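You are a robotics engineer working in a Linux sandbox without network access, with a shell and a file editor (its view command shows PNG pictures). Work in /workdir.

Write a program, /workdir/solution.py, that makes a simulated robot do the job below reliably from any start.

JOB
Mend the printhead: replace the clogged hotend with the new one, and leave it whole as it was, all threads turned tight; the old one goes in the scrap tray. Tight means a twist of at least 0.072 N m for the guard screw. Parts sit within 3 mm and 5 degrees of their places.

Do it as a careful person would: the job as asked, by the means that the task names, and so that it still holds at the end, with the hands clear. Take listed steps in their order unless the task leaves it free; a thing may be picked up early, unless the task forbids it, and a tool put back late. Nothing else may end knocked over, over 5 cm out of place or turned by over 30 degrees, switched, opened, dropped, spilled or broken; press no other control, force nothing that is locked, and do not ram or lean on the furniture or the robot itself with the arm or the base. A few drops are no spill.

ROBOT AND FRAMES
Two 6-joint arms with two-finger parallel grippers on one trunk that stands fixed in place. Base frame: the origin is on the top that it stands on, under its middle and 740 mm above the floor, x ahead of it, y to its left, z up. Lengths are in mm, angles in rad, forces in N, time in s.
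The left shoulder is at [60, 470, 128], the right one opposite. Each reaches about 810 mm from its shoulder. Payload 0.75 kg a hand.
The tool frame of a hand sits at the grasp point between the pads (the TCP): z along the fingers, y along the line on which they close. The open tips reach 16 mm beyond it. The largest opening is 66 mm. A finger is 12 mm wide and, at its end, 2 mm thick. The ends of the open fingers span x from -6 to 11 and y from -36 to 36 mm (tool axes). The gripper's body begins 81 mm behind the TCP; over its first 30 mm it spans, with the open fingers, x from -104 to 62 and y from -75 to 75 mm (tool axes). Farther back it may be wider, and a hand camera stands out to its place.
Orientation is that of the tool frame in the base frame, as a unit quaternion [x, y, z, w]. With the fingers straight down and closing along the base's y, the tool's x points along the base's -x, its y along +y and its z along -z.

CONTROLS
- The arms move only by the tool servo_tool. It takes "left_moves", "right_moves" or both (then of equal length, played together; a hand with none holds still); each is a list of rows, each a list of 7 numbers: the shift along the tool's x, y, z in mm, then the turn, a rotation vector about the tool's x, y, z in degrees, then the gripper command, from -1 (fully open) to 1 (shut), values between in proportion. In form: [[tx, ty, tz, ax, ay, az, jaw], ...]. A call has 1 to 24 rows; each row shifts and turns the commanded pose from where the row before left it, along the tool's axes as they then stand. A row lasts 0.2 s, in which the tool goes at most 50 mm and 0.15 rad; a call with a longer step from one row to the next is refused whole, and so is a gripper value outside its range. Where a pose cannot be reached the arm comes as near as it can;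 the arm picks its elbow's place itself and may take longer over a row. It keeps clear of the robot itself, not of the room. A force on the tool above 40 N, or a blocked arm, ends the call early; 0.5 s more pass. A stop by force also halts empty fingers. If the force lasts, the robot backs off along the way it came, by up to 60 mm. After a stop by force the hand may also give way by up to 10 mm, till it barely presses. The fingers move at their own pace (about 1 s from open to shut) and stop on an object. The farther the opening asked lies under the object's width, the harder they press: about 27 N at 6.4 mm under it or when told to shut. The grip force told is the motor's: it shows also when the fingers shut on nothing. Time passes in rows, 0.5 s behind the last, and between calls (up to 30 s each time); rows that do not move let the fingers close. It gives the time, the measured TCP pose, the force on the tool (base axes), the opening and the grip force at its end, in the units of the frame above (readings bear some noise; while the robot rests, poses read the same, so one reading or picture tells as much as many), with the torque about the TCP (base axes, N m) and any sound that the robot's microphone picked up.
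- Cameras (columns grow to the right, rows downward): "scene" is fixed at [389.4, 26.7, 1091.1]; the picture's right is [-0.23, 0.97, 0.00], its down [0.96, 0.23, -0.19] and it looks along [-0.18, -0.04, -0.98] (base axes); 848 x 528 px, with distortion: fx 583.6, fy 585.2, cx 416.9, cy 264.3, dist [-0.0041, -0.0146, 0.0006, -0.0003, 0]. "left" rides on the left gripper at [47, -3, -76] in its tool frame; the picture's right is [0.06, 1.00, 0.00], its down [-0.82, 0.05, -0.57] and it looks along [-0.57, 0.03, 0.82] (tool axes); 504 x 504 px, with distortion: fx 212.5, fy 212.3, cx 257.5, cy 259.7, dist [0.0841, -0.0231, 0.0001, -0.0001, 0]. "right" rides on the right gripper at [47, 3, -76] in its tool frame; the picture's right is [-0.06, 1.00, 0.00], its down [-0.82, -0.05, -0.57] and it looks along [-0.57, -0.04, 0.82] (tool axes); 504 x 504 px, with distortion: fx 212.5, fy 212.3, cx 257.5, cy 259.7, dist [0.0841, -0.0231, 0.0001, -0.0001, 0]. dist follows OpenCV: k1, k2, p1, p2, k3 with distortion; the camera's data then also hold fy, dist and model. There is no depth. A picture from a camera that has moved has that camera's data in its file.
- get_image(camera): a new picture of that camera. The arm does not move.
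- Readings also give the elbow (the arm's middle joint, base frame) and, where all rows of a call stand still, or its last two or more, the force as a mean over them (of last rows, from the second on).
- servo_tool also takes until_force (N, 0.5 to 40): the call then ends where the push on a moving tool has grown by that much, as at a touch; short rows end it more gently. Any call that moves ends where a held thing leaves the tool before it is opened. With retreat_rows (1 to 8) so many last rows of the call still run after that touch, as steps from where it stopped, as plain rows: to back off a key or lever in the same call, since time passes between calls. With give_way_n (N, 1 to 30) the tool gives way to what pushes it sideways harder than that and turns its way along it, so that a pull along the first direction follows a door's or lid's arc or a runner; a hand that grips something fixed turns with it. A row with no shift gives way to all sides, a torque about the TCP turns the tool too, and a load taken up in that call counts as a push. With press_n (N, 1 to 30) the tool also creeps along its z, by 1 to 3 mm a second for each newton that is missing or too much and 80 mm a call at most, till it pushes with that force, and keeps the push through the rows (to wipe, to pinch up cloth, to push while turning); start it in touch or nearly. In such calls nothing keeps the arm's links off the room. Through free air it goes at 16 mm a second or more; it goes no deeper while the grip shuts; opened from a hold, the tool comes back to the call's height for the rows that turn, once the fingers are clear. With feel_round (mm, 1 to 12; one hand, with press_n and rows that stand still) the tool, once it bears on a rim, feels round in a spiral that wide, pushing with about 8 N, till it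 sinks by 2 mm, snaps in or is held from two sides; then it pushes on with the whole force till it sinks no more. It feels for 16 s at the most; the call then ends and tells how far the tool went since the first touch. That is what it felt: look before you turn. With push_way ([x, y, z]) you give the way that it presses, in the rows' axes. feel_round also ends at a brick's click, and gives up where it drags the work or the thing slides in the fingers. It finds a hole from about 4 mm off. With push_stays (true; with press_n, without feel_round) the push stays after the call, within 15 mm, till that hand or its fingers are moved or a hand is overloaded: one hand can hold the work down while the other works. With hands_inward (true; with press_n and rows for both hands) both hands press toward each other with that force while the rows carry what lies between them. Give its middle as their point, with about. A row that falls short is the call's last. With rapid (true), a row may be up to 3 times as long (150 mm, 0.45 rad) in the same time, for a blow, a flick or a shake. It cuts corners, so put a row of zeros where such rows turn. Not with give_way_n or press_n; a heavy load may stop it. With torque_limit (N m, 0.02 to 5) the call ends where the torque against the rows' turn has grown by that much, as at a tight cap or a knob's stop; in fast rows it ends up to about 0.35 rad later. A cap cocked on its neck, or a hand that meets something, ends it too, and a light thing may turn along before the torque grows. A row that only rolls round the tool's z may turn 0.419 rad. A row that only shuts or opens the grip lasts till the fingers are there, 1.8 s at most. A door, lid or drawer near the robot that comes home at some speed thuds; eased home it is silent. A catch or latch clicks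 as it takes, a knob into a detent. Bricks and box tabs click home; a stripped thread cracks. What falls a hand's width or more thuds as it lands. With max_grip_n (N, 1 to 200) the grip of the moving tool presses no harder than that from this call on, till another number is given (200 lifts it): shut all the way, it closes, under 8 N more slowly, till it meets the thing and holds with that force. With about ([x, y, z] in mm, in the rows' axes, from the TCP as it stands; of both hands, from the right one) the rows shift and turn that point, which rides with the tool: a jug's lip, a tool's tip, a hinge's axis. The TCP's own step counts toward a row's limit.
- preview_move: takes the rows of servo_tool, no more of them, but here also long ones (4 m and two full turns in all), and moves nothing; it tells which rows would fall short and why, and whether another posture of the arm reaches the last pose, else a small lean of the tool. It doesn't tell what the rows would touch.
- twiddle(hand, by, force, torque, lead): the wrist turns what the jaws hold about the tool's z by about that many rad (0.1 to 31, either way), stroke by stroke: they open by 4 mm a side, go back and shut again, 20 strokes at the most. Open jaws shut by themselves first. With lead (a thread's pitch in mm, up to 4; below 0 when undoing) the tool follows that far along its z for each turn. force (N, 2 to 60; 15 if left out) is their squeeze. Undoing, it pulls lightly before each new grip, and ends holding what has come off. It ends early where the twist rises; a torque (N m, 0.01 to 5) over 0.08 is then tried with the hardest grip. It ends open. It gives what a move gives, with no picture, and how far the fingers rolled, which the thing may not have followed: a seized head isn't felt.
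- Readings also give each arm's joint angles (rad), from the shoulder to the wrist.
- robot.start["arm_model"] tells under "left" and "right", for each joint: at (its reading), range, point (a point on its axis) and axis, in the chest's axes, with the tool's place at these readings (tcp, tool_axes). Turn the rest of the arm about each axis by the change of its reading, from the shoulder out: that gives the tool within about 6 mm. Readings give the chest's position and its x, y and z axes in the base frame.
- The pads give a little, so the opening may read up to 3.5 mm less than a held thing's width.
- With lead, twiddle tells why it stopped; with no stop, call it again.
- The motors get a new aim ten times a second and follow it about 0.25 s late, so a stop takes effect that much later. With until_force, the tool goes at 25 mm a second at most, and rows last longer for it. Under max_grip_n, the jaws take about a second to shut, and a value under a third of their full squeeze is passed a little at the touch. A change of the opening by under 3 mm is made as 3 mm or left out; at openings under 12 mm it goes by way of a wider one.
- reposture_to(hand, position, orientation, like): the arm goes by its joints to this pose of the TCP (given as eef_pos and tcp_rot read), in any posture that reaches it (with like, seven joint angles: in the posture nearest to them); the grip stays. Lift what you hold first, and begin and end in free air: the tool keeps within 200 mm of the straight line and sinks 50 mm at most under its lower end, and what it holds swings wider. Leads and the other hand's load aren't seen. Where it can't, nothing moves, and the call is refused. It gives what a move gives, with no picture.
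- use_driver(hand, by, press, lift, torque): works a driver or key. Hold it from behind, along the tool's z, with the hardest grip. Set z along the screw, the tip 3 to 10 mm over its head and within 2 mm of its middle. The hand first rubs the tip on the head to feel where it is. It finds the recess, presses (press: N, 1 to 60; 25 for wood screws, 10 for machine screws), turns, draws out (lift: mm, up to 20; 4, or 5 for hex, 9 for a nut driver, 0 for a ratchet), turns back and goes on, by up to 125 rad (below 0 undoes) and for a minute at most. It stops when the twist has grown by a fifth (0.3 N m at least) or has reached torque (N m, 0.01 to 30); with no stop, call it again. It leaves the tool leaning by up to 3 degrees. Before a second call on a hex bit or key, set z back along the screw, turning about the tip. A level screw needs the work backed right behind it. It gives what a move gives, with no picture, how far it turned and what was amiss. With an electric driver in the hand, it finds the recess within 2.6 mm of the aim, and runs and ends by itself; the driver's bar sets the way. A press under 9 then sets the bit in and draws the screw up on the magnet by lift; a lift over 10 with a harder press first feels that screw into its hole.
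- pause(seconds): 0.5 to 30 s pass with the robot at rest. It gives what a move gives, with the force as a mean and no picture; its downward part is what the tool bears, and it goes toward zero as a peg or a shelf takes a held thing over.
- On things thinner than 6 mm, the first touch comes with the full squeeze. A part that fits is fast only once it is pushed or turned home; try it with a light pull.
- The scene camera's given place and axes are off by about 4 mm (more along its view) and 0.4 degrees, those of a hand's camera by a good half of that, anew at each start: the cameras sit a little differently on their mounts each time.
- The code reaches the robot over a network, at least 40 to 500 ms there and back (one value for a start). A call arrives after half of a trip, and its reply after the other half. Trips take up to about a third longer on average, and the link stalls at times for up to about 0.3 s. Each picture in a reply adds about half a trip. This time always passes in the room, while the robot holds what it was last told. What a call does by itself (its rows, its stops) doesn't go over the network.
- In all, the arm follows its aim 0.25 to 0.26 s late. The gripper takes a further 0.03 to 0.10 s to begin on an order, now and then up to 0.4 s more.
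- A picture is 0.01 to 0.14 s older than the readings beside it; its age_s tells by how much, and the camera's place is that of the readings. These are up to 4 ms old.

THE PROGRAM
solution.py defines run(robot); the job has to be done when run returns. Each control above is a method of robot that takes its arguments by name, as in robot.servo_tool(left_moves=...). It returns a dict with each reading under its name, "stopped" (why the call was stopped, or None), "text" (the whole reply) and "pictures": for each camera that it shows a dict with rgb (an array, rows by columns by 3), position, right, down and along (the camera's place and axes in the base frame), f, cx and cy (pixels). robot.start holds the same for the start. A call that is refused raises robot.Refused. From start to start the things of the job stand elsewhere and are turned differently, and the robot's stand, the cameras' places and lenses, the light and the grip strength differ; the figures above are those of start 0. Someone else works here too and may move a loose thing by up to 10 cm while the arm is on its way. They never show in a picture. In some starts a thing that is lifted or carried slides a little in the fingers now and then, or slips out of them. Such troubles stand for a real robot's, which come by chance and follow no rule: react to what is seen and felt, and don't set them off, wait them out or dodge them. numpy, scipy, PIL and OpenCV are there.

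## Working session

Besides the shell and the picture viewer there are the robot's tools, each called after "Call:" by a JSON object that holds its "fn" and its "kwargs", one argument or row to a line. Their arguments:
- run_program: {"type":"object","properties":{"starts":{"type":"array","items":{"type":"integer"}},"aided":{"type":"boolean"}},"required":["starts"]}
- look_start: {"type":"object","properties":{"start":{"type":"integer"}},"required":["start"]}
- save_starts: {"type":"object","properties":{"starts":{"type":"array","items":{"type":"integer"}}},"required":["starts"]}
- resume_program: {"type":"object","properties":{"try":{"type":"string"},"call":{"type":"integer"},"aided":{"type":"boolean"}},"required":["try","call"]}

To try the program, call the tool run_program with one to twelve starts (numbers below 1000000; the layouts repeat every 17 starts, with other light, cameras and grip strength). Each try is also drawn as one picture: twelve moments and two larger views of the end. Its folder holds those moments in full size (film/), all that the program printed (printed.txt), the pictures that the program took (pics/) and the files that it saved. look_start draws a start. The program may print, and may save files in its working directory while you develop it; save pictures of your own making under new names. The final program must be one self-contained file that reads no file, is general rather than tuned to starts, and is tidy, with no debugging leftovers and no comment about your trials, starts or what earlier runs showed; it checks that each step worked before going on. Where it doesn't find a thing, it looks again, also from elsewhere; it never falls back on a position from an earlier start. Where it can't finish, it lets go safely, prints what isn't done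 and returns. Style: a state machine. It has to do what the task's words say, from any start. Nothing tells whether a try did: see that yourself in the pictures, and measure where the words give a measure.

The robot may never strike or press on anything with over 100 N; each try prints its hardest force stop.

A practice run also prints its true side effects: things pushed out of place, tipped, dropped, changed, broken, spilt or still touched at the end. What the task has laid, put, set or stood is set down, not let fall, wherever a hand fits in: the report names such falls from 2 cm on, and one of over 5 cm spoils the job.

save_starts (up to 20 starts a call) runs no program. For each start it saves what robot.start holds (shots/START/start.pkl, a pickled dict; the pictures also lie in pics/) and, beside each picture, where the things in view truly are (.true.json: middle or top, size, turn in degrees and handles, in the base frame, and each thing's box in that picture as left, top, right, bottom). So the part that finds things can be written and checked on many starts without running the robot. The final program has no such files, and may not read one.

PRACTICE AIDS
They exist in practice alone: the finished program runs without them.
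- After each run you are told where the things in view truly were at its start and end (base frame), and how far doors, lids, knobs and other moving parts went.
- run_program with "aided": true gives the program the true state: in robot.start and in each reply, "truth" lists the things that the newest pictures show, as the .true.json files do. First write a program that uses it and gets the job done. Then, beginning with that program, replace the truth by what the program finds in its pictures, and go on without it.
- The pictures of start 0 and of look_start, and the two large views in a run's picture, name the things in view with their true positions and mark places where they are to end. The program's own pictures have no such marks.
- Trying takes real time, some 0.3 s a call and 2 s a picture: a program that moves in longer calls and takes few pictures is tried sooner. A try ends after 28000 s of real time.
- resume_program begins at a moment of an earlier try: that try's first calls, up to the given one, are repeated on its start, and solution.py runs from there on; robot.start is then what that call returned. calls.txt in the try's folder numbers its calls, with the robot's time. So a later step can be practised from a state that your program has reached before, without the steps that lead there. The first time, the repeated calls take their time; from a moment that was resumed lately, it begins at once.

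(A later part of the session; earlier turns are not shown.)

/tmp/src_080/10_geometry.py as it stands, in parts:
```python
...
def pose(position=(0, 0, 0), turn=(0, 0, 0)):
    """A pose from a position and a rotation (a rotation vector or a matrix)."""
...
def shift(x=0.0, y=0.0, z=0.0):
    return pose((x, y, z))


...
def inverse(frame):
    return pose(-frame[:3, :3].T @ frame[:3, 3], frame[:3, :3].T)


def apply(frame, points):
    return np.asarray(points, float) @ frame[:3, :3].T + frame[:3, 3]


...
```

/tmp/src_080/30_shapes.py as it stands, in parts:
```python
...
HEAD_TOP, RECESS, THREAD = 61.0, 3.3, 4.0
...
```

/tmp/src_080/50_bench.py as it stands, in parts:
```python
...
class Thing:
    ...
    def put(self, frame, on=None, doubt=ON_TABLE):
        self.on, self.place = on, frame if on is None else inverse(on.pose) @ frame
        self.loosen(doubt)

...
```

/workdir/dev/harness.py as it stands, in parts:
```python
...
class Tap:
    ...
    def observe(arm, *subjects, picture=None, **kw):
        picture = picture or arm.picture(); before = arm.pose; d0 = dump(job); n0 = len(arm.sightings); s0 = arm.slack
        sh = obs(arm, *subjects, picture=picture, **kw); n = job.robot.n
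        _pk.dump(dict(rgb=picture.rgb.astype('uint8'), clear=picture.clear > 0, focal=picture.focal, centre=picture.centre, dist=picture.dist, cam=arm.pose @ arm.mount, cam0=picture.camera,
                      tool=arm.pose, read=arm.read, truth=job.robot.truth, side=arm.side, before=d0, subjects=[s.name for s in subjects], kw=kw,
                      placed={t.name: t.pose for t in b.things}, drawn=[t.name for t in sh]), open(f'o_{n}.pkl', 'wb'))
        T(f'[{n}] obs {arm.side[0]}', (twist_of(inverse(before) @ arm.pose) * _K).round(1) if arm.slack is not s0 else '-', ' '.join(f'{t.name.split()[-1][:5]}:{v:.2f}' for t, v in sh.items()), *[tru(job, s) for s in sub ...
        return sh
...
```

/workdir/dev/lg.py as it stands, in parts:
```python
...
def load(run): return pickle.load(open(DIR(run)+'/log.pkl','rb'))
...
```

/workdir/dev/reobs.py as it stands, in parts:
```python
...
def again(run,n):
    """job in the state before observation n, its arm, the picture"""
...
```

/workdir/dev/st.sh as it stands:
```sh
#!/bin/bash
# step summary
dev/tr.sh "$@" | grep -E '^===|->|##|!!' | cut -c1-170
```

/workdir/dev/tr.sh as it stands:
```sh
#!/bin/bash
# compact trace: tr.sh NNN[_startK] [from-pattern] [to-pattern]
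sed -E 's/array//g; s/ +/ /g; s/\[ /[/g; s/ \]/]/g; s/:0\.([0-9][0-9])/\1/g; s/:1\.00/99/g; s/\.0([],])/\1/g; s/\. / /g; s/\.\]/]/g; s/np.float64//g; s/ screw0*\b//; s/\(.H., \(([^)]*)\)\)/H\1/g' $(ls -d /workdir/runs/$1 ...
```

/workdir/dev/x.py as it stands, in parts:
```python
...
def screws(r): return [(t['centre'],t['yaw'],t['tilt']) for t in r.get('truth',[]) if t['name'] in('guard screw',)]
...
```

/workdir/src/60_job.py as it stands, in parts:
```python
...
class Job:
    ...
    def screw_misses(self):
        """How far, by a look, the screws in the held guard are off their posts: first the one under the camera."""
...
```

```bash
cd /workdir; cat src/40_arm.py | sed -n 95,319p
```

```text
        return np.vstack([np.c_[apply(tool, hand[:, :3]), hand[:, 3]], np.c_[np.linspace(wrist, elbow, 7), np.full(7, 36)]])

    def trunk_balls(self, q):
        """The arm's foot and its upper arm, likewise."""
        foot = np.c_[self.shoulder - [(0, 0, 75), (0, 0, 10)], [80, 100]]
        return np.vstack([foot, np.c_[np.linspace(self.shoulder, self.links(q)[0], 7), np.full(7, 36)]])

    # ---- from readings to true poses and back

    def note(self, reply):
        """Takes in the readings of a reply. The joints tell the hand's turn more steadily than its quaternion does."""
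        self.reply = reply
        self.read = pose(reply[self.side + "_eef_pos"], self.forward(np.delete(reply[self.side + "_joint angles"], 2))[:3, :3])
        self.opening = reply[self.side + "_opening"]
        self.heard = reply.get("heard") or ""

    def call(self, control, **arguments):
        reply = control(**arguments)
        self.note(reply)
        self.other.note(reply)

    def modelled(self, read, errors):
        return from_twist(errors[6:]) @ self.forward(self.joints(read) + errors[:6])

    def true(self, read=None):
        """The true pose at a reading: joint and base errors, and near the last sighting what these left over."""
        read = self.read if read is None else read
        apart = twist_of(inverse(self.slack_pose) @ read)
        nearness = np.exp(-(norm(apart[:3]) / 120) ** 2 - (norm(apart[3:]) / 0.8) ** 2)
        return self.modelled(read, self.errors) @ from_twist(self.slack * nearness)

    @property
    def pose(self):
        return self.true()

    def reading_for(self, target):
        read = target
        for _ in range(5):
            read = read @ inverse(self.true(read)) @ target
        return read

    def sighted(self, tool, covariance):
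        """Takes in that the tool was seen to be truly at this pose."""
        whiten = np.linalg.inv(np.linalg.cholesky(covariance + np.diag([0.6] * 3 + [0.003] * 3) ** 2))
        others = [s for s in self.sightings if norm(twist_of(inverse(s[0]) @ self.read) * (1, 1, 1, 100, 100, 100)) > 20]
        self.sightings = others[-24:] + [(self.read, tool, whiten)]
        sigma = np.r_[0.008, 0.012, 0.015, 0.05, 0.05, 0.05, self.stand_doubt]

        def misses(errors):
            return np.concatenate([w @ twist_of(inverse(self.modelled(r, errors)) @ t) for r, t, w in self.sightings]
                                  + [errors / sigma])

        for _ in range(2 if len(self.sightings) < 3 else 1):
            miss = misses(self.errors)
            slopes = np.column_stack([misses(self.errors + nudge) - miss for nudge in np.diag(sigma * 1e-3)]) * 1e3
            self.errors = self.errors - np.linalg.lstsq(slopes, miss, rcond=None)[0] * sigma
        self.slack = twist_of(inverse(self.modelled(self.read, self.errors)) @ tool)
        self.slack_pose = self.read

    def anchor(self):
        """Moves the frame of the sightings onto the arm's own stand, and gives that change."""
        change = inverse(level(from_twist(self.errors[6:]), 0))
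        self.sightings = [(read, change @ tool, whiten) for read, tool, whiten in self.sightings]
        self.errors[6:] = twist_of(change @ from_twist(self.errors[6:]))
        return change

    # ---- the hand's camera

    def picture(self, blank=True):
        self.call(self.robot.pause, seconds=0.5)
        picture = Picture(self.robot.get_image(camera=self.side)["pictures"][self.side])
        picture.camera = self.pose @ self.mount
        if blank:
            blank_fingers(picture, self.mount, self.opening)
        return picture

    def facing(self, point, turn, tilt, distance, aside=14):
        """The pose from which the camera sees a point aside of the fingers' way. The angles are in degrees."""
        tool = leaning((0, 0, 0), self.heading(point) + turn * DEG, tilt * DEG)
        return shift(*(point - apply(tool, self.mount[:3, 3] + distance * spin(Y, -aside * DEG)[:3, 2]))) @ tool

    def calibrate_camera(self):
        """Finds where the camera truly sits on the hand from the outline of the fingers."""
        picture, fingers, given = self.picture(blank=False), finger_shape(self.opening), self.mount

        def mount(x):
            return shift(*x[:3]) @ given @ pose(turn=x[3:])

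        steps = np.arange(-8, 8.1, 1)
        places = grid(steps, steps, steps)
        scores = contrast(picture, fingers, [inverse(given) @ shift(*-place) for place in places], 0.9)
        fit = Fit(picture, lambda x: [(fingers, inverse(mount(x)))], [3, 3, 3, 0.003, 0.003, 0.003], (3, 2, 1.5),
                  np.r_[places[scores.argmax()], 0, 0, 0])
        if fit.share[0] > 0.8:
            self.mount = mount(fit.x)
        return fit.share[0] > 0.8

    # ---- moving
    # A joint trails its command by a sag and, with the way that it last turned, by its play: both are learnt.

    def send(self, commands, opening=None, **options):
        """Plays commanded poses, a row each or more where they lie far apart."""
        if opening is not None:
            self.jaw = jaw_for(opening)
        commands = [part for start, end in zip([self.command] + commands, commands) for part in path_between(start, end, 48, 0.14)]
        for first in range(0, len(commands), 24):
            rows, command = [], self.command
            for following in commands[first:first + 24]:
                step, command = twist_of(inverse(command) @ following), following
                rows.append([*map(float, step[:3]), *map(float, step[3:] / DEG), self.jaw])
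            self.call(self.robot.servo_tool, **{self.side + "_moves": rows}, **options)
            self.command = command
            short = [f"the {key}" for key in self.reply if "out of reach" in key]
            why = self.reply["stopped"] or "".join(short)
            if why:
                self.hold()
                raise Trouble(why)

    def hold(self):
        """Commands the pose that the arm is in outright, where it is not known what the commanded pose has become."""
        self.command = self.aim(self.joints(self.read))
        with contextlib.suppress(self.robot.Refused):
            self.call(self.robot.reposture_to, hand=self.side, position=self.command[:3, 3].tolist(),
                      orientation=Rotation.from_matrix(self.command[:3, :3]).as_quat().tolist(),
                      like=self.reply[self.side + "_joint angles"])

    def bend(self, q, weight=None):
        """How far the joints yield to a weight in the hand."""
        return self.slopes(q)[2] * (self.weight if weight is None else weight) / JOINT_STIFFNESS

    def aim(self, q, way=0):
        """The command that brings the joints to q, turning the given ways."""
        return self.forward(q + self.lag[:, 0] + way * self.lag[:, 1] + self.bend(q))

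    def follow(self, path, opening=None, touch=False, **options):
        """Leads the joints through a list of angles. With touch, things may be in the way, and nothing is learnt."""
        at = self.joints(self.read)
        leg, commands = np.zeros(6), []
        for q in path:
            step = np.where(np.abs(q - at) > 0.0012, q - at, 0)
            leg, at = np.where(leg * step < 0, step, leg + step), at + step
            commands.append(self.aim(at, np.sign(leg)))
        self.send(commands, opening, **options)
        self.way = np.sign(leg)
        if not touch:
            self.learn_lag(self.way * (np.abs(leg) > 0.004))

    def move(self, target, step=25.0, **options):
        """Goes straight to a true pose, by so many mm a row."""
        self.follow([self.joints(tool) for tool in path_between(self.read, self.reading_for(target), step)], **options)

    def learn_lag(self, way):
        gap = wrap(self.joints(self.command) - self.joints(self.read)) - self.bend(self.joints(self.read))
        for joint, (lag, doubt) in enumerate(zip(self.lag, self.lag_doubt)):
            shares = np.array([1, way[joint]])
            miss = gap[joint] - lag @ shares
            if not way[joint]:
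                miss = np.sign(miss) * max(0, abs(miss) - lag[1] - 0.002)
            if miss:
                doubt += np.diag([0.0006 ** 2 + (abs(miss) > 0.009) * miss ** 2, 0.0002 ** 2])
                gain = doubt @ shares / (shares @ doubt @ shares + 0.0016 ** 2)
                lag += gain * miss
                doubt -= np.outer(gain, shares @ doubt)
        self.lag[:, 1] = np.clip(self.lag[:, 1], 0.5 * JOINT_PLAY, 1.8 * JOINT_PLAY)
        self.trim = np.zeros(3)

    def approach(self, target, run):
        """Comes to a true pose from the end of run, with a run-up in every joint, so that their friction acts the same each time."""
        wanted = self.reading_for(target)
        goal, above = self.joints(wanted), self.joints(shift(*run) @ wanted)
        along = unit(run) @ self.slopes(goal)
        way = np.sign(np.select([np.abs(above - goal) > 0.002, np.abs(along) > 20], [above - goal, along], (1, 1, 1, -1, 1, 1)))
        back = goal + way * np.maximum(np.abs(above - goal), 0.012)
        self.follow([back, back, (goal + above) / 2, goal], touch=True)

    def settle(self, target, within=0.5, tries=6, point=(0, 0, 0), run=10 * Z):
        """Comes down on a true pose again and again, trimming the aim, till a point of the tool ends where it should."""
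        for attempt in range(tries):
            self.approach(shift(*self.trim) @ target, run)
            miss = apply(target, point) - apply(self.pose, point)
            if norm(miss * (1, 1, 0.5)) < within:
                break
            self.trim = np.clip(self.trim + miss * max(0.45, 0.8 - 0.2 * attempt), -4, 4)

    def nudge(self, *offsets):
        """Shifts the command by each offset in turn, which leaves every joint's friction as it is."""
        self.send([shift(*offset) @ self.command for offset in offsets])

    def dip(self, depth, rows=1):
        """Lowers the hand by its shoulder alone, with the other joints slack, so that none of them slips and shifts it aside."""
        turn = -depth / self.slopes(self.joints(self.read))[2, 1] * np.eye(6)[1]
        start = self.joints(self.command) + (np.sign(turn) - self.way) * self.lag[:, 1]
        self.send([self.forward(q) for q in np.linspace(start, start + turn, rows + 1)[1:]])
        self.way = np.sign(turn)

    def dip_drift(self, depth):
        """How the fingertips move in a dip."""
        slope = self.slopes(self.joints(self.read), (0, 0, TIP))[:, 1]
        return -depth * slope / slope[2]

    def feel(self, width, force):
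        """Feels round on a rim for the way in, and pushes home."""
        self.call(self.robot.servo_tool, **{self.side + "_moves": [[0] * 6 + [self.jaw]] * 2}, press_n=force, feel_round=width)
        self.hold()

    def press(self, forces):
        """Pushes straight down with one force after the other, and keeps the hand upright and over its place."""
        home = self.read.copy()
        lead = wrap(self.joints(self.command) - self.joints(home))
        give = self.bend(self.joints(home), -1)
        for force in forces:
            goal = self.joints(shift(0, 0, self.read[2, 3] - home[2, 3]) @ home)
            lead += 0.7 * (goal - self.joints(self.read))
            self.send([self.forward(goal + lead + give * force)])
            yield force

    def ease(self):
        """Takes the push out of the command, so that the hand stays where it is when it lets go."""
        q = self.joints(self.read)
        lead = wrap(self.joints(self.command) - self.joints(self.aim(q)))
        self.send([self.aim(q, np.clip(lead / self.lag[:, 1], -0.8, 0.8))])

    def grip(self, opening, **options):
        self.send([self.command] * 2, opening, **options)
        return self.opening
```

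```bash
cd /workdir; cat > /tmp/sl.py <<'E'
from lg import *
import os
for d in sorted(glob.glob('/workdir/runs/0[678]*')):
    if not os.path.exists(d+'/log.pkl'): continue
    L=pickle.load(open(d+'/log.pkl','rb')); out=[]
    for side in ('left','right'):
        jaw=-1; prev=None; since=0
        for n,k,kw,r in L:
            if side+'_opening' not in r: continue
            mv=kw.get(side+'_moves'); changed=False
            if mv:
                changed=mv[-1][6]!=jaw; jaw=mv[-1][6]
            op,gf=r[side+'_opening'],r[side+'_gripper_force']
            if changed: since=r['clock']; prev=None if jaw<1 else (op,gf,r[side+'_eef_pos'][2]); z0=r[side+'_eef_pos'][2]; continue
            if jaw==1 and prev and prev[0]>3 and 'max_grip_n' not in kw and (abs(op-prev[0])>0.9 or gf<prev[1]*.5):
                out.append(f"   {side[0]} {n} t+{r['clock']-since:.0f} op {prev[0]}->{op} gf {prev[1]:.0f}->{gf:.0f} z {prev[2]-z0:.0f}->{r[side+'_eef_pos'][2]-z0:.0f} rows {len(mv) if mv else k} {r.get('heard') or ''} {(r['stopped'] or '')[:30]}")
            if jaw==1: prev=(op,gf,r[side+'_eef_pos'][2])
    if out: print(os.path.basename(d)); print('\n'.join(out[:9]))
E
PYTHONPATH=$PYTHONPATH:/workdir/dev python3 /tmp/sl.py 2>&1 | cut -c1-130 | tail -90
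```

```text
060_start1
   l 204 t+2 op 20.3->13.9 gf 2->2 z 0->3 rows 3  
   l 208 t+4 op 13.9->12.7 gf 3->0 z 4->11 rows 5  
   l 210 t+6 op 12.7->0.0 gf 0->16 z 11->12 rows 3  stopped in row 1 (left hand): 
   l 287 t+2 op 18.3->13.7 gf 2->2 z 0->6 rows 3  
   l 291 t+4 op 13.9->0.0 gf 3->17 z 8->14 rows 3  stopped in row 3 (left hand): 
   l 344 t+5 op 13.9->0.8 gf 4->0 z 8->11 rows 5  stopped in row 3 (left hand): 
   l 376 t+6 op 13.9->0.0 gf 2->18 z 12->18 rows 3  stopped in row 3 (left hand): 
   l 453 t+3 op 13.7->13.9 gf 4->2 z 5->9 rows 3  
   l 474 t+6 op 13.9->0.0 gf 4->0 z 10->18 rows 4  stopped in row 4 (left hand): 
062_start1
   l 343 t+7 op 21.1->0.0 gf 22->17 z 55->89 rows 11  stopped in row 5 (left hand): 
063_start1
   l 177 t+17 op 51.1->0.0 gf 22->13 z 53->37 rows 11  stopped in row 11 (left hand):
063_start2
   l 403 t+9 op 51.0->20.8 gf 33->33 z 37->12 rows 4  stopped in row 4 (left hand): 
063_start7
   l 166 t+8 op 51.0->44.9 gf 31->30 z 2->4 rows 16  
   l 196 t+4 op 51.0->45.1 gf 31->31 z 0->6 rows 16  
   l 357 t+2 op 20.9->0.0 gf 31->24 z 0->33 rows 3  stopped in row 3 (left hand): 
064_start7
   l 270 t+10 op 44.5->38.9 gf 31->31 z 18->56 rows 5  
   l 290 t+7 op 44.5->0.0 gf 31->24 z 9->15 rows 3  stopped in row 3 (left hand): 
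067_start1
   l 520 t+3 op 13.0->0.0 gf 22->17 z 0->10 rows 16  stopped in row 9 (left hand): 
   l 578 t+4 op 45.2->0.0 gf 22->18 z 36->78 rows 8  stopped in row 5 (left hand): 
067_start11
   l 220 t+18 op 44.7->41.7 gf 23->23 z 4->6 rows 16  
   l 221 t+21 op 41.7->39.0 gf 23->24 z 6->7 rows 16  
079_start23
   l 210 t+13 op 44.4->0.0 gf 33->18 z 19->57 rows 5  stopped in row 5 (left hand): 
080_start20
   r 247 t+18 op 44.5->0.0 gf 27->20 z 20->57 rows 5  stopped in row 5 (right hand):
   r 385 t+2 op 21.1->22.0 gf 27->0 z 0->30 rows 3  
   r 386 t+3 op 22.0->0.0 gf 0->21 z 30->31 rows pause  
080_start26
   l 188 t+10 op 51.0->52.0 gf 28->0 z 9->15 rows 2  
   l 189 t+12 op 52.0->51.0 gf 0->27 z 15->17 rows pause  
   l 221 t+27 op 44.5->39.0 gf 27->27 z 51->37 rows 9 thud 
080_start29
   r 739 t+219 op 41.5->0.0 gf 33->26 z 180->157 rows 13 thud, thud, click stopped in row 13 (right hand)
```

```bash
cd /workdir
dev/st.sh 080_start21 | head -40 | cut -c1-200
```

```text
=== survey call 0 t=0
=== calibrate call 12 t=18
=== unscrew call 61 t=94
=== take_driver call 61 t=94
[85] !! None stopped in row 7 (right hand): the force on the tool passed its limit at 40 N (the readings are from after the stop) (hand on the other arm); the commanded p
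[85] ## Trouble: stopped in row 7 (right hand): the force on the tool passed its limit at 40 N (the readings are from after the stop) (hand on the other arm); the command
=== recover call 85 t=134
=== unscrew call 109 t=167
=== take_driver call 109 t=167
[110] !! None stopped in row 15 (right hand): the force on the tool passed its limit at 52 N (the readings are from after the stop) (hand on the other arm); the commanded
[110] ## Trouble: stopped in row 15 (right hand): the force on the tool passed its limit at 52 N (the readings are from after the stop) (hand on the other arm); the comma
=== recover call 110 t=171
=== unscrew call 129 t=197
=== take_driver call 129 t=197
[130] !! None stopped in row 15 (right hand): the force on the tool passed its limit at 47 N (the readings are from after the stop) (hand on the other arm); the commanded
[130] ## Trouble: stopped in row 15 (right hand): the force on the tool passed its limit at 47 N (the readings are from after the stop) (hand on the other arm); the comma
=== recover call 130 t=201
=== unscrew call 152 t=233
=== take_driver call 152 t=233
 -> set_bit True bit 2.6
 -> run_driver True bit 4.9
 -> draw_bit None [([81, 200, 54], -88, 0), ([81, 139, 58], 128, 0)] bit 8.1
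 -> set_bit True bit 1.6
 -> run_driver False bit 0.3
 -> draw_bit None [([81, 200, 54], -85, 0), ([81, 139, 58], 128, 0)] bit 3.3
 -> set_bit True bit 3.2
 -> run_driver False bit 1.4
 -> draw_bit None [([81, 200, 55], -3, 0), ([81, 139, 58], 127, 0)] bit 10.7
 -> set_bit True bit 3.0
 -> run_driver False bit -0.8
 -> draw_bit None [([81, 200, 55], -3, 0), ([81, 140, 58], 121, 0)] bit 0.4
 -> set_bit True bit 2.2
 -> run_driver True bit 4.6
 -> draw_bit None [([81, 199, 58], 116, 0), ([81, 140, 58], 122, 0)] bit 16.5
=== stow_driver call 315 t=470
 -> guard_gap 0.7 h 0.4 -29 0 49 y-89 t0 | -26 0 54 y-89 t0 | -7 29 58 y116 t0 | -7 -30 58 y122 t0
 -> [((5.0), 'loose'), ((2.0), 'loose')] [([81, 199, 58], 116, 0), ([81, 140, 58], 122, 0)]
=== guard_off call 340 t=511
 -> draw_off True [([81, 200, 72], 115, 1), ([81, 140, 72], 124, 1)]
=== duct_off call 384 t=568
```

```bash
cd /workdir; dev/tr.sh 080_start44 "=== guard_on" "=== tighten" | grep -E 'screw_misses|screws_in|##|guard_gap|===' | cut -c1-150 | head -60
```

```text
=== guard_on call 541 t=799
 -> screw_misses [[-1.6, 0.7], [-1.3, -0.1]] h 11.8 -30 0 49 y-90 t0 | -27 1 66 y-90 t0 | -9 31 66 y-90 t0 | -8 -29 66 y107 t0
 -> screw_misses [[0.4, 0.1], [0.4, -0.8]] h 8.8 -30 0 49 y-90 t0 | -25 0 63 y-90 t0 | -7 30 63 y-90 t0 | -6 -29 63 y107 t0
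 -> screw_misses [[-0.1, 0.2], [-0.5, -0.9]] h 6.0 -30 0 49 y-90 t0 | -25 0 60 y-90 t0 | -7 30 60 y-90 t0 | -7 -30 60 y104 t0
 -> screws_in_posts True
 -> screw_misses [[0.1, -0.3], [0.3, -1.7]] h 3.8 -30 0 49 y-90 t0 | -25 0 58 y-90 t1 | -7 30 58 y-90 t0 | -7 -30 58 y104 t0
 -> screws_in_posts False
 -> screw_misses [[-0.5, -1.6], [-0.2, -2.2]] h 12.3 -30 0 49 y-90 t0 | -26 0 66 y-90 t0 | -8 29 67 y-90 t0 | -7 -31 67 y104 t0
 -> screw_misses [[-0.1, 0.5], [0.2, -0.1]] h 9.0 -30 0 49 y-90 t0 | -25 2 63 y-90 t0 | -7 31 63 y-90 t0 | -7 -29 63 y104 t0
 -> screw_misses [[-0.1, -0.2], [0, -0.7]] h 8.8 -30 0 49 y-90 t0 | -25 1 63 y-90 t0 | -7 30 63 y-90 t0 | -7 -29 63 y104 t0
 -> screw_misses [[-0.1, 0], [0.4, -1]] h 6.0 -30 0 49 y-90 t0 | -25 2 60 y-90 t0 | -7 30 60 y-90 t0 | -7 -29 60 y108 t7
 -> screws_in_posts True
 -> screw_misses [[0.2, -0.4], [0.4, -1.7]] h 3.7 -30 0 49 y-90 t0 | -25 1 58 y-90 t1 | -7 30 58 y-91 t0 | -7 -30 58 y108 t0
 -> screws_in_posts False
 -> screw_misses [[-0.1, -1.1], [0.4, -1.9]] h 11.6 -30 0 49 y-90 t0 | -26 1 66 y-90 t0 | -7 30 66 y-91 t0 | -7 -30 66 y108 t0
 -> screw_misses [[0.1, 0.1], [0.4, -0.7]] h 8.4 -30 0 49 y-90 t0 | -25 2 62 y-91 t0 | -7 31 63 y-91 t0 | -7 -29 63 y108 t0
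 -> screw_misses [[1.1, 0.5], [0.9, -0.4]] h 9.1 -30 0 49 y-90 t0 | -25 3 63 y-91 t0 | -6 31 63 y-91 t0 | -7 -29 64 y108 t0
 -> screw_misses [[0.4, 0.6], [0.3, -0.1]] h 8.9 -30 0 49 y-90 t0 | -25 3 63 y-91 t0 | -7 32 63 y-91 t0 | -7 -28 63 y108 t0
 -> screw_misses [[0.5, 0.3], [0.2, -0.5]] h 8.7 -30 0 49 y-90 t0 | -25 2 63 y-91 t0 | -7 31 63 y-92 t0 | -7 -29 63 y108 t0
 -> screw_misses [[0.5, 0.6], [-0, -0.2]] h 6.4 -30 0 49 y-90 t0 | -25 3 60 y-91 t0 | -7 32 61 y-92 t0 | -7 -28 61 y108 t0
 -> screws_in_posts True
 -> screw_misses [[0.9, -1], [0.5, -1.7]] h 4.2 -30 1 49 y-90 t0 | -26 2 58 y-91 t1 | -7 31 60 y-94 t5 | -7 -29 59 y105 t6
 -> screws_in_posts False
 -> screw_misses [[-1.2, -1.1], [-0.1, -1.8]] h 11.0 -30 1 49 y-90 t0 | -27 1 65 y-91 t1 | -8 30 65 y-95 t1 | -8 -30 66 y110 t1
 -> screw_misses [[-0.2, 0.2], [-0.3, -0.4]] h 9.1 -30 1 49 y-90 t0 | -26 3 63 y-92 t1 | -7 32 63 y-96 t1 | -8 -28 64 y109 t1
 -> screw_misses [[-1, -0], [-1.1, -0.7]] h 8.1 -30 1 49 y-90 t0 | -27 3 62 y-91 t1 | -8 31 62 y-96 t1 | -8 -29 63 y109 t1
 -> screw_misses [[-0.4, 0.5], [-0.4, -0.2]] h 8.0 -30 1 49 y-90 t0 | -27 3 62 y-92 t0 | -8 32 62 y-96 t0 | -8 -28 63 y109 t0
 -> screw_misses [[-0.1, 0.5], [-0.3, -0.1]] h 6.0 -30 1 49 y-90 t0 | -27 3 60 y-92 t0 | -7 32 61 y-96 t2 | -8 -28 61 y109 t0
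 -> screws_in_posts True
 -> screw_misses [[0.4, 1.2], [0.1, -1.4]] h 3.7 -30 1 49 y-90 t0 | -27 5 58 y-92 t0 | -8 33 61 y-96 t0 | -8 -27 61 y108 t0
 -> screws_in_posts False
 -> screw_misses [[-0.3, -1.8], [0.7, -2.3]] h 12.1 -30 1 49 y-90 t0 | -26 0 66 y-91 t0 | -8 29 67 y-95 t0 | -7 -31 67 y109 t0
 -> screw_misses [[-0.1, 0.6], [-0.4, -0.1]] h 8.5 -30 1 49 y-90 t0 | -27 3 63 y-92 t1 | -7 32 63 y-96 t1 | -8 -28 63 y108 t1
 -> screw_misses [[0.3, 0.7], [0.1, 0.1]] h 8.5 -30 1 49 y-90 t0 | -26 4 63 y-92 t0 | -7 32 63 y-96 t0 | -7 -28 63 y108 t0
 -> screw_misses [[0.3, 1.2], [0.2, 0.4]] h 6.1 -30 1 49 y-90 t0 | -26 4 60 y-92 t0 | -7 33 61 y-96 t0 | -7 -27 61 y108 t1
 -> screws_in_posts True
 -> screw_misses [[0.7, 0.5], [0.9, -1.7]] h 4.5 -30 1 49 y-90 t0 | -26 4 59 y-92 t0 | -7 32 61 y-96 t0 | -7 -28 61 y108 t0
 -> screws_in_posts False
 -> screw_misses [[-0.1, -2.1], [0.9, -2.6]] h 11.4 -30 1 49 y-90 t0 | -26 1 66 y-91 t1 | -7 29 66 y-95 t1 | -7 -31 66 y109 t1
 -> screw_misses [[-0, -0.6], [-0.1, -1.3]] h 8.6 -30 1 49 y-90 t0 | -27 2 63 y-91 t0 | -7 31 63 y-96 t0 | -7 -29 63 y108 t0
 -> screw_misses [[0.3, -0.6], [0.4, -0.9]] h 5.2 -30 1 49 y-90 t0 | -27 2 60 y-91 t0 | -7 31 60 y-93 t2 | -9 -28 61 y111 t12
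 -> screws_in_posts True
 -> screw_misses [[0.4, -1], [1.1, -2.3]] h 3.7 -30 1 49 y-90 t0 | -27 2 58 y-91 t0 | -7 30 58 y-92 t0 | -8 -29 61 y110 t13
 -> screws_in_posts False
 -> screw_misses [[1.4, -1.3], [1.2, -0]] h 11.9 -30 1 49 y-90 t0 | -26 1 66 y-91 t0 | -6 30 66 y-92 t0 | -7 -29 67 y112 t0
 -> screw_misses [[1, -1], [1, 0.2]] h 9.4 -30 1 49 y-90 t0 | -26 2 64 y-91 t0 | -6 30 64 y-91 t0 | -7 -29 64 y112 t0
 -> screw_misses [[1, -0.8], [0.4, -0.2]] h 5.8 -30 1 49 y-90 t0 | -26 2 60 y-91 t0 | -6 30 60 y-91 t0 | -8 -29 60 y74 t0
 -> screws_in_posts True
 -> screw_misses [[0.2, -0.9], [1.1, -2]] h 4.0 -29 1 49 y-90 t0 | -27 1 58 y-90 t1 | -7 31 59 y-67 t1 | -7 -30 59 y72 t0
 -> screws_in_posts False
 -> screw_misses [[1.3, -1.6], [0.7, -2.5]] h 11.5 -29 1 49 y-90 t0 | -26 1 66 y-91 t1 | -6 30 66 y-68 t1 | -7 -30 66 y71 t1
 -> screw_misses [[-0.5, 0.6], [-0.5, -0.3]] h 8.5 -29 1 49 y-90 t0 | -28 3 63 y-91 t1 | -8 32 63 y-68 t1 | -8 -28 63 y71 t1
 -> screw_misses [[-1.4, 0.4], [-1.6, -0.8]] h 9.1 -29 1 49 y-90 t0 | -29 3 63 y-91 t1 | -8 32 64 y-68 t1 | -9 -28 64 y71 t1
 -> screw_misses [[-1.1, 0.2], [-1.5, -0.9]] h 9.2 -29 1 49 y-90 t0 | -28 3 63 y-91 t1 | -8 32 64 y-68 t1 | -9 -28 64 y71 t1
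 -> screw_misses [[-1.1, 1.1], [-1.8, -0.6]] h 5.1 -29 1 49 y-90 t0 | -29 4 59 y-91 t1 | -8 33 61 y-68 t3 | -10 -27 61 y71 t4
 -> screws_in_posts False
[782] ## Trouble: the fan guard does not find its seat
=== recover call 782 t=1094
=== guard_on call 791 t=1104
 -> screw_misses [[1, -1.6], [0.3, -2.5]] h 11.5 -29 1 49 y-90 t0 | -26 1 66 y-91 t1 | -6 30 66 y-68 t1 | -7 -30 66 y71 t1
```

```bash
cd /workdir; cat dev/scal.py | head -50; cat dev/reobs.py | head -30; for r in runs/079* runs/080*; do b=$(basename $r); echo "$b $(dev/tr.sh $b '=== guard_on' '=== tighten' | grep -c 'screws_in_posts') $(dev/tr.sh $b '=== guard_on' '=== tighten' | grep -E 'screws_in_posts' | awk '{printf substr($3,1,1)}')"; done
```

```text
import sys,re,os; sys.path.insert(0,'/workdir/dev')
from lg import *
def cases():
    for f in sorted(glob.glob('/workdir/runs/06[5-7]*/o_*.pkl')+glob.glob('/workdir/runs/070*/o_*.pkl')):
        d=pickle.load(open(f,'rb')); T=d['truth'] or []
        S=[t for t in T if t['name']=='guard screw']; C=[t for t in T if t['name']=='printhead carriage']
        if not C or 'carriage' not in d['drawn']: continue
        F=d['placed']['carriage']; p=None
        for side in (1,-1):
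            seat=F@shift(POST_X,side*POST_Y)
            s=[t for t in S if norm(np.array(t['centre'][:2])-C[0]['centre'][:2]-(seat-F)[:2,3])<1.6 and t['tilt']==0 and t['centre'][2] in (54,58)]
            if not s: continue
            h=s[0]['centre'][2]-54; top=apply(seat,(0,0,61+h)); eye=d['cam'][:3,3]
            drv=d['placed'].get('electric driver')
            if norm(eye-top)>200 or (drv is not None and norm(drv[:3,3]-top)<40) or norm(d['placed']['fan guard'][:3,3]-F[:3,3])>6: continue
            p=p or snapload(f)
            if p.shows(top[None]+np.array([[5,0,0],[-5,0,0],[0,5,0],[0,-5,0]])).all(): yield f,p,seat,h
if __name__=='__main__':
  rows=[]
  for f,p,seat,h in cases():
    fr=inverse(p.camera)@seat@shift(0,0,h); eye=inverse(fr)[:3,3]; ang=np.arctan2(norm(eye[:2]),eye[2]-61); head=np.arctan2(eye[1],eye[0])
    a=head+np.arange(12)*np.pi/6; out=np.c_[np.cos(a),np.sin(a),0*a]
    R=edges(out*4.2+(0,0,60.2),out,np.cross(out,Z),STEEL); spot,normal,height=find_steps(p,fr,R,2.5)
    px=p.project(apply(fr,R[:,:3])); per=((p.project(apply(fr,R[:,:3]+out*.1))-px)*normal).sum(1)*10
    rows.append(np.r_[ang/DEG,norm(eye-(0,0,61)),h,np.where(height>.12,((spot-px)*normal).sum(1)/per,np.nan)])
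  rows=np.array(rows); print(len(rows))
  for lo,hi in ((0,20),(20,35),(35,45),(45,52),(52,70)):
    for h in (0,4):
      r=rows[(rows[:,0]>lo)&(rows[:,0]<=hi)&(rows[:,2]==h)]
      if len(r): print(lo,hi,h,len(r),r[:,1].mean().round(),np.nanmedian(r[:,3:],0).round(1),'sd',np.nanstd(r[:,3::3],0).round(1),'nan',np.isnan(r[:,3::3]).mean(0).round(1))
import sys,glob,pickle; sys.path.insert(0,'/workdir/dev')
from lg import *
_J={}
def again(run,n):
    """job in the state before observation n, its arm, the picture"""
    folder=DIR(run) if not run.startswith('/') else run
    if folder not in _J:
        class R:
            start=pickle.load(open(folder+'/start.pkl','rb')); Refused=KeyError
        _J[folder]=Job(R)
    job=_J[folder]; p=snapload(folder+f'/o_{n}.pkl'); p.d=pickle.load(open(folder+f'/o_{n}.pkl','rb')); d=p.d['before']
    arms={a.side:a for a in job.arms}; th={t.name:t for t in job.bench.all}
    for a,v in zip(job.arms,d['arms']): a.__dict__.update(v)
    job.near=arms[d['near']]; job.far=job.near.other
    for k,v in d['things'].items():
        t=th[k]; t.place,t.doubt=v['place'],v['doubt']; t.on=v['on'] and (arms if v['on'][0]=='arm' else th)[v['on'][1]]
    arm=arms[p.d['side']]; p.camera=arm.pose@arm.mount
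    return job,arm,p,[th[s] for s in p.d['subjects']]
def obs_list(folder): return sorted(int(f.split('o_')[-1][:-4]) for f in glob.glob(folder+'/o_*.pkl'))
def truth(p,name): return [t for t in p.truth if t['name']==name]
079_start17 2 TT
079_start19 3 FTT
079_start23 2 TT
079_start24 4 TFTT
079_start25 2 TT
079_start27 0 
080_start18 2 FF
080_start20 0 
080_start21 0 
080_start22 2 TT
080_start26 0 
080_start28 0 
080_start29 2 TT
080_start30 2 TT
080_start31 2 TT
080_start32 2 TT
080_start33 8 TTTTTFTT
080_start44 35 TFTFTFTFTFTFTFFTFTFTFFTFTFFTFTFTFTT
```

```bash
cd /workdir; cat > /tmp/sb.py <<'E'
from reobs import *
import re,os
def raw(job,arm,p,mode):
    guard=job.guard; car=job.carriage; side=int(np.sign((inverse(arm.pose)@guard.pose)[0,1])); screws=job.screws[::side]
    for s in screws:
        h=max(THREAD,apply(inverse(car.pose)@guard.pose@s.seat,(0,0,HEAD_TOP))[2]-HEAD_TOP)
        at=inverse(car.pose)@guard.pose@s.seat; xy=apply(at,(0,0,HEAD_TOP))[:2]
        s.put(car.pose@shift(*xy,h),car,(1.3,1.3,.1,.002,.002,.002))
    sh=job.bench.observe(arm,guard,*screws,picture=p)
    m=np.array([apply(inverse(car.pose),s.middle)[:2]-s.seat[:2,3] for s in screws])
    return (m*(1,side)).round(1).ravel(),[round(sh[s],1) for s in screws],side
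for d in sorted(glob.glob('/workdir/runs/079*')+glob.glob('/workdir/runs/080*')):
    b=os.path.basename(d); tr=open(d+'/trace.txt').read()
    if '=== guard_on' not in tr: continue
    seg=tr[tr.index('=== guard_off'):]; seg=seg[:seg.index('> draw_off')]
    n=int(re.findall(r'\[(\d+)\] obs',seg)[-1]); job,arm,p,sub=again(d,n); print(b,'ref',*raw(job,arm,p,0))
    seg=tr[tr.index('=== guard_on'):]
    for m in list(re.finditer(r'\[(\d+)\] obs.*\n.*screw_misses.* h (\S+) (.*)\n.*screws_in_posts (\w+)',seg))[:12]:
        if float(m[2])>5: continue
        job,arm,p,sub=again(d,int(m[1])); print('      ',m[2],*raw(job,arm,p,0),m[4][0],re.sub(r' y\S+','',m[3]).split('|')[2:])
E
PYTHONPATH=$PYTHONPATH:/workdir/dev python3 /tmp/sb.py 2>&1 | sed 's/np.float64//g' | cut -c1-150
```

```text
079_start17 ref [0.4 0.1 0.2 0.2] [(0.8), (0.9)] 1
       4.2 [0.5 1.  0.  0.6] [(0.8), (1.0)] 1 T [' 7 -30 58 t0 ', ' 7 30 58 t0']
079_start19 ref [-0.   0.5 -0.2 -0. ] [(0.6), (0.8)] 1
       4.6 [-1.5  1.9  0.4  0.3] [(0.6), (0.8)] 1 F [' -9 32 61 t1 ', ' -7 -30 58 t0']
       4.8 [-0.3  0.2  0.1  0.3] [(0.6), (0.8)] 1 T [' -7 30 60 t2 ', ' -7 -30 58 t0']
       4.8 [-0.1  0.5  0.   0.6] [(0.6), (0.8)] 1 T [' -7 30 60 t2 ', ' -7 -30 58 t0']
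079_start23 ref [-0.4  0.7  0.1  0.7] [(0.6), (0.8)] 1
       4.0 [-0.1  0.4  0.5 -0. ] [(0.6), (0.9)] 1 T [' -7 30 58 t0 ', ' -7 -30 58 t0']
       3.9 [-0.1  0.3  0.5  0.1] [(0.6), (0.9)] 1 T [' -7 30 58 t0 ', ' -7 -30 58 t0']
079_start24 ref [0.4 1.1 0.1 0.2] [(0.7), (0.9)] 1
       4.3 [ 0.8  0.7  1.3 -2. ] [(0.8), (0.6)] 1 F [' -7 30 58 t0 ', ' -5 -29 61 t13']
       4.4 [0.7 1.  0.2 0.6] [(0.8), (1.0)] 1 T [' -7 30 58 t0 ', ' -7 -30 58 t0']
       4.3 [0.6 1.  0.4 0.5] [(0.6), (1.0)] 1 T [' -7 30 58 t0 ', ' -7 -30 58 t0']
079_start25 ref [0.4 0.5 0.3 0.3] [(0.8), (0.8)] 1
       4.4 [0.1 0.6 0.2 0.2] [(0.8), (0.8)] 1 T [' -7 30 58 t1 ', ' -7 -30 58 t0']
       4.3 [0.3 0.1 0.4 0. ] [(0.8), (0.8)] 1 T [' -7 30 58 t1 ', ' -7 -30 58 t0']
080_start18 ref [ 0.8  0.9 -0.2  0.3] [(0.6), (0.8)] 1
080_start22 ref [1.2 0.5 0.3 0.1] [(0.7), (0.8)] 1
       4.3 [-0.3  0.7  0.3  0.8] [(0.6), (0.8)] 1 T [' -7 30 58 t0 ', ' -7 -30 58 t0']
       4.1 [ 0.2  0.3  0.4 -0.1] [(0.6), (0.8)] 1 T [' -7 30 58 t0 ', ' -7 -30 58 t0']
080_start29 ref [0.7 0.4 0.3 0.1] [(0.8), (0.8)] 1
       4.1 [-0.5  0.9  0.3  0.1] [(0.6), (0.9)] 1 T [' -7 30 58 t0 ', ' -7 -30 58 t0']
080_start30 ref [ 1.   0.2  0.  -0.6] [(0.8), (0.7)] 1
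       4.5 [ 0.7 -0.1  0.9 -0. ] [(0.8), (0.9)] 1 T [' -7 30 59 t1 ', ' -7 -30 58 t0']
080_start31 ref [ 0.9  0.7  0.2 -0.1] [(0.8), (0.8)] 1
       3.9 [ 0.1  1.2 -0.2  0.9] [(0.8), (0.8)] 1 T [' -7 30 58 t0 ', ' -7 -30 58 t0']
080_start32 ref [ 0.3  0.5  0.2 -1. ] [(0.6), (0.8)] 1
       4.2 [0.2 0.2 0.4 0.1] [(0.8), (0.6)] 1 T [' -7 30 58 t0 ', ' -7 -30 58 t0']
       4.1 [0.3 0.  0.4 0.1] [(0.8), (0.7)] 1 T [' -7 30 58 t0 ', ' -7 -30 58 t0']
080_start33 ref [-0.3  0.4  0.6  0.1] [(0.6), (0.8)] 1
       3.3 [0.3 0.2 0.4 0.1] [(0.6), (0.9)] 1 T [' -7 30 58 t0 ', ' -7 -30 58 t0']
       3.3 [-0.3  0.6  0.3  0.3] [(0.7), (1.0)] 1 T [' -7 30 58 t0 ', ' -7 -30 58 t0']
       3.2 [-0.2  0.6  0.3  0.3] [(0.7), (1.0)] 1 T [' -7 30 58 t0 ', ' -7 -30 58 t0']
       3.4 [ 1.5 -0.2  0.8 -0.3] [(0.6), (0.9)] 1 T [' -4 30 60 t24 ', ' -7 -30 58 t0']
       3.4 [ 1.4 -0.5  1.1 -0.4] [(0.7), (0.9)] 1 F [' -4 30 60 t25 ', ' -7 -30 58 t0']
       4.4 [1.1 0.4 0.8 0.3] [(0.6), (0.9)] 1 T [' -7 30 58 t0 ', ' -7 -30 58 t0']
080_start44 ref [ 1.1  0.   0.2 -0.8] [(0.7), (0.8)] 1
       3.8 [ 0.5  0.2  0.6 -1.1] [(0.8), (0.7)] 1 F [' -7 30 58 t0 ', ' -7 -30 58 t0']
       3.7 [ 0.6  0.1  0.8 -1. ] [(0.8), (0.8)] 1 F [' -7 30 58 t0 ', ' -7 -30 58 t0']
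       4.2 [ 1.  -0.1  0.7 -0.3] [(0.6), (0.8)] 1 F [' -7 31 60 t5 ', ' -7 -29 59 t6']
       3.7 [ 0.4  2.   0.1 -0.5] [(0.8), (1.0)] 1 F [' -8 33 61 t0 ', ' -8 -27 61 t0']
       4.5 [ 0.9  1.2  1.1 -1.2] [(0.8), (1.0)] 1 F [' -7 32 61 t0 ', ' -7 -28 61 t0']
       3.7 [ 0.5 -0.4  1.3 -1.7] [(0.7), (0.8)] 1 F [' -7 30 58 t0 ', ' -8 -29 61 t13']
```

```bash
cd /workdir; dev/tr.sh 080_start21 "=== take_driver call 61" "=== recover" | cut -c1-210 | head -30; cat > /tmp/a.py <<'E'
from lg import *
for n,k,kw,r in load('080_start21'):
    if 76<=n<=86 and k!='get_image': print(n,k,[ (s,len(kw[s])) for s in kw if 'moves' in s],r['left_eef_pos'],np.round(r['left_joint angles'],2),r['right_eef_pos'],np.round(r['right_joint angles'],2))
E
PYTHONPATH=$PYTHONPATH:/workdir/dev python3 /tmp/a.py; sed -n 1,95p src/40_arm.py | sed -n '1,30p;80,95p'
```

```text
=== take_driver call 61 t=94
[64] obs r - drive93 est[184.8 -162.8 7.8] true[194 -162 6] y-91.4/None t0.6/[0.01, 0, 1]
[69] obs r - drive96 block73 est[185.1 -163.2 7.1] true[194 -162 6] y-91.7/None t0.7/[0.01, 0, 1] est[186.8 -120.5 35.7] true[196 -120 35] y-91.9/-92.0 t0.1/0
[80] obs r - drive85 est[184.6 -162.4 102] true[194 -163 101] y-93.4/None t1.5/[0.02, 0, 1]
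[80] t=121 > set_bar 
[80] t=121 > turn_screw right guard 
[84] obs r - drive72 est[94.6 157.3 149.6] true[108 158 149] y-93.4/None t8.3/[0, -0.14, 0.99]
[85] !! None stopped in row 7 (right hand): the force on the tool passed its limit at 40 N (the readings are from after the stop) (hand on the other arm); the commanded pose is now the measured one
[85] ## Trouble: stopped in row 7 (right hand): the force on the tool passed its limit at 40 N (the readings are from after the stop) (hand on the other arm); the commanded pose is now the measured one
=== recover call 85 t=134
76 servo_tool [('right_moves', 4)] [27.2, 128.3, 330.7] [ 1.68 -0.04  0.    1.27 -0.02  1.85  0.05] [196.7, -164.2, 187.5] [ 0.9  -0.43  0.    2.32  0.68  0.71 -1.06]
77 servo_tool [('right_moves', 4)] [27.2, 128.3, 330.7] [ 1.68 -0.04  0.    1.27 -0.02  1.85  0.05] [197.2, -163.9, 214.9] [ 0.9  -0.46  0.    2.25  0.61  0.79 -0.97]
78 servo_tool [('right_moves', 3)] [27.2, 128.4, 330.7] [ 1.68 -0.04  0.    1.27 -0.02  1.85  0.05] [196.7, -164.3, 245.3] [ 0.9  -0.48  0.    2.16  0.56  0.88 -0.88]
79 pause [] [27.2, 128.4, 330.8] [ 1.68 -0.04  0.    1.27 -0.02  1.85  0.05] [197.0, -164.5, 247.7] [ 0.9  -0.48  0.    2.15  0.55  0.89 -0.88]
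81 servo_tool [('right_moves', 24)] [27.1, 128.7, 331.0] [ 1.68 -0.04  0.    1.27 -0.02  1.85  0.05] [225.1, 1.2, 223.1] [ 1.17  0.03  0.    1.73  0.27  0.64 -0.42]
82 servo_tool [('right_moves', 13)] [20.8, 136.0, 329.3] [ 1.69 -0.04  0.    1.28 -0.01  1.87  0.08] [107.2, 135.0, 295.4] [ 1.49  0.32  0.    1.17  0.03  0.74 -0.08]
83 pause [] [21.0, 136.6, 329.3] [ 1.69 -0.04  0.    1.28 -0.01  1.87  0.08] [107.1, 135.4, 295.6] [ 1.49  0.32  0.    1.17  0.03  0.75 -0.08]
85 servo_tool [('right_moves', 14)] [17.7, 139.4, 325.4] [ 1.7  -0.04  0.    1.3   0.    1.88  0.08] [104.4, 135.0, 290.8] [ 1.49  0.32  0.    1.18  0.02  0.74 -0.07]
86 servo_tool [('left_moves', 1)] [14.5, 147.5, 316.4] [ 1.7  -0.04  0.    1.33  0.03  1.9   0.1 ] [104.6, 134.9, 290.4] [ 1.49  0.32  0.    1.18  0.02  0.74 -0.06]


# --------------------------------------------------------------------------- the arms

UPPER_ARM, ELBOW_OFFSET, FOREARM, HAND = np.hypot(60, 300), np.arctan2(60, 300), 300.0, 199.8
FULL_OPENING = 66.0
HAND_BALLS = [(0, 0, -96, 35), (45, 0, -90, 28), (-45, 0, -100, 28), (-76, 0, -108, 30), (0, 0, -135, 38), (0, 0, -170, 35)]
JOINT_SAG = np.array([0, -0.012, -0.011, 0, -0.002, 0])
JOINT_PLAY = np.array([0.004, 0.0105, 0.008, 0.003, 0.0025, 0.006])
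JOINT_STIFFNESS = np.array([240.0, 240.0, 240.0, 75.0, 75.0, 15.0]) * 1000


def jaw_for(opening):
    return float(np.clip(1 - 2 * opening / FULL_OPENING, -1, 1))


def path_between(start, end, step, turn_step=0.11):
    """Evenly spaced poses along the straight way from start to end, end included."""
    turn = turn_of(inverse(start) @ end)
    count = int(max(1, np.ceil(norm(end[:3, 3] - start[:3, 3]) / step), np.ceil(norm(turn) / turn_step)))
    return [pose(start[:3, 3] + (end[:3, 3] - start[:3, 3]) * share, (start @ pose(turn=turn * share))[:3, :3])
            for share in np.arange(1, count + 1) / count]


class Arm:
    """One arm: its kinematics, what its readings are off by, and moves to true poses."""

    def __init__(self, robot, side):
        self.robot, self.side = robot, side
        model = robot.start["arm_model"][side]

    def reaches(self, tool):
        """Whether the arm gets to a true pose with room to spare in all joints, and without a straight wrist."""
        q = self.joints(tool)
        read = q - self.errors[:6]
        return bool((read > self.limits[:, 0] + 0.04).all() and (read < self.limits[:, 1] - 0.04).all()
                    and q[2] > ELBOW_OFFSET + 0.42 and q[4] > 0.25 and abs(q[3]) < 1.7)

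    def balls(self, q, opening=None):
        """The fingers (ten balls), the hand and the forearm at joint angles q, as rows of x, y, z and radius."""
        half = (self.opening if opening is None else opening) / 2
        pairs = np.array([(2.5, half + 2, 10, 6), (2, half + 6, -8, 12), (0, half + 12, -35, 17), (0, half + 14, -62, 22),
                          (0, 50, -96, 28)])
        hand = np.vstack([pairs, pairs * (1, -1, 1, 1), HAND_BALLS])
        elbow, wrist, tool = self.links(q)
        return np.vstack([np.c_[apply(tool, hand[:, :3]), hand[:, 3]], np.c_[np.linspace(wrist, elbow, 7), np.full(7, 36)]])
```

```bash
cd /workdir; dev/tr.sh 080_start21 "=== survey" "=== unscrew call 109" | grep -E "spot|===" | cut -c1-150 | head -40;  dev/st.sh 080_start21 "=== guard_off" | cut -c1-190 | head -24
```

```text
=== survey call 0 t=0
[7] spot printhead (([85., 168]), 0) 
[12] spot leaflet (([201., 217]), 4) 
[12] spot tool block (([193., -166]), -2) est[194.9 -123.1 35] true[196 -120 35] y-92.0/-92.0 t0.0/0
[12] spot electric driver (([194., -168]), -2) est[194.3 -168.3 6] true[194 -162 6] y-92.4/None t0.0/[0.01, 0, 1]
[12] spot scrap tray (([64., -175]), -12) 
[12] spot new hotend (([96., 57]), 109) est[106.4 26.7 11] true[107 31 11] y19.4/20.0 t0.0/0
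=== calibrate call 12 t=18
[45] spot tool block (([182., -164]), -2) est[183.8 -122 35] true[196 -120 35] y-92.3/-92.0 t0.0/0
[45] spot electric driver (([181., -163]), -2) est[181.3 -163.4 6] true[194 -162 6] y-91.8/None t0.0/[0.01, 0, 1]
[45] spot scrap tray False 
[45] spot new hotend (([80., 59]), 111) est[91.6 29.3 11] true[107 31 11] y20.7/20.0 t0.0/0
[61] spot scrap tray (([18., -132]), -15) 
=== unscrew call 61 t=94
=== take_driver call 61 t=94
=== recover call 85 t=134
[99] spot tool block (([185., -163]), -2) est[186.8 -120.5 35.7] true[196 -120 35] y-91.9/-92.0 t0.1/0
[99] spot scrap tray False 
[99] spot new hotend (([89., 60]), 104) est[96.5 29.1 11] true[107 31 11] y13.5/20.0 t0.0/0
[109] spot scrap tray (([18., -132]), -14) est[18.2 -132 13] true[34 -134 13] y-104.2/-15.0 t0.0/0
=== unscrew call 109 t=167
=== guard_off call 340 t=511
 -> draw_off True [([81, 200, 72], 115, 1), ([81, 140, 72], 124, 1)]
=== duct_off call 384 t=568
[404] -> lifted [1.9 -0.1 4.6 0.5 1.7 -0.4] est[78 168.5 34.6] true[92 170 33] y-89.9/-90.0 t1.8/3
[405] !! None stopped in row 7 (left hand): the force on the tool passed its limit at 44 N (the readings are from after the stop); the commanded pose is now the measured 
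[406] !! None stopped (left hand): the force on the tool passed its limit at 50 N (the readings are from after the stop); the commanded pose is now the measured one
[406] ## Trouble: stopped in row 7 (left hand): the force on the tool passed its limit at 44 N (the readings are from after the stop); the commanded pose is now the measu
=== recover call 406 t=607
=== duct_off call 429 t=638
[434] !! None stopped in row 7 (left hand): the force on the tool passed its limit at 43 N (the readings are from after the stop); the commanded pose is now the measured 
[435] !! None stopped (left hand): the force on the tool passed its limit at 68 N (the readings are from after the stop); the commanded pose is now the measured one
[435] ## Trouble: stopped in row 7 (left hand): the force on the tool passed its limit at 43 N (the readings are from after the stop); the commanded pose is now the measu
=== recover call 435 t=649
[436] !! None stopped in row 1 (left hand): the force on the tool passed its limit at 50 N (the readings are from after the stop); the commanded pose is now the measured 
[437] !! None stopped (left hand): the force on the tool passed its limit at 48 N (the readings are from after the stop); the commanded pose is now the measured one
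[437] ## Trouble: stopped in row 1 (left hand): the force on the tool passed its limit at 50 N (the readings are from after the stop); the commanded pose is now the measu
=== recover call 437 t=651
=== duct_off call 456 t=678
[460] !! None stopped in row 6 (left hand): the force on the tool passed its limit at 40 N (the readings are from after the stop); the commanded pose is now the measured 
[461] !! None stopped (left hand): the force on the tool passed its limit at 49 N (the readings are from after the stop); the commanded pose is now the measured one
[461] ## Trouble: stopped in row 6 (left hand): the force on the tool passed its limit at 40 N (the readings are from after the stop); the commanded pose is now the measu
=== recover call 461 t=687
=== duct_off call 483 t=718
=== clamp_off call 493 t=733
```

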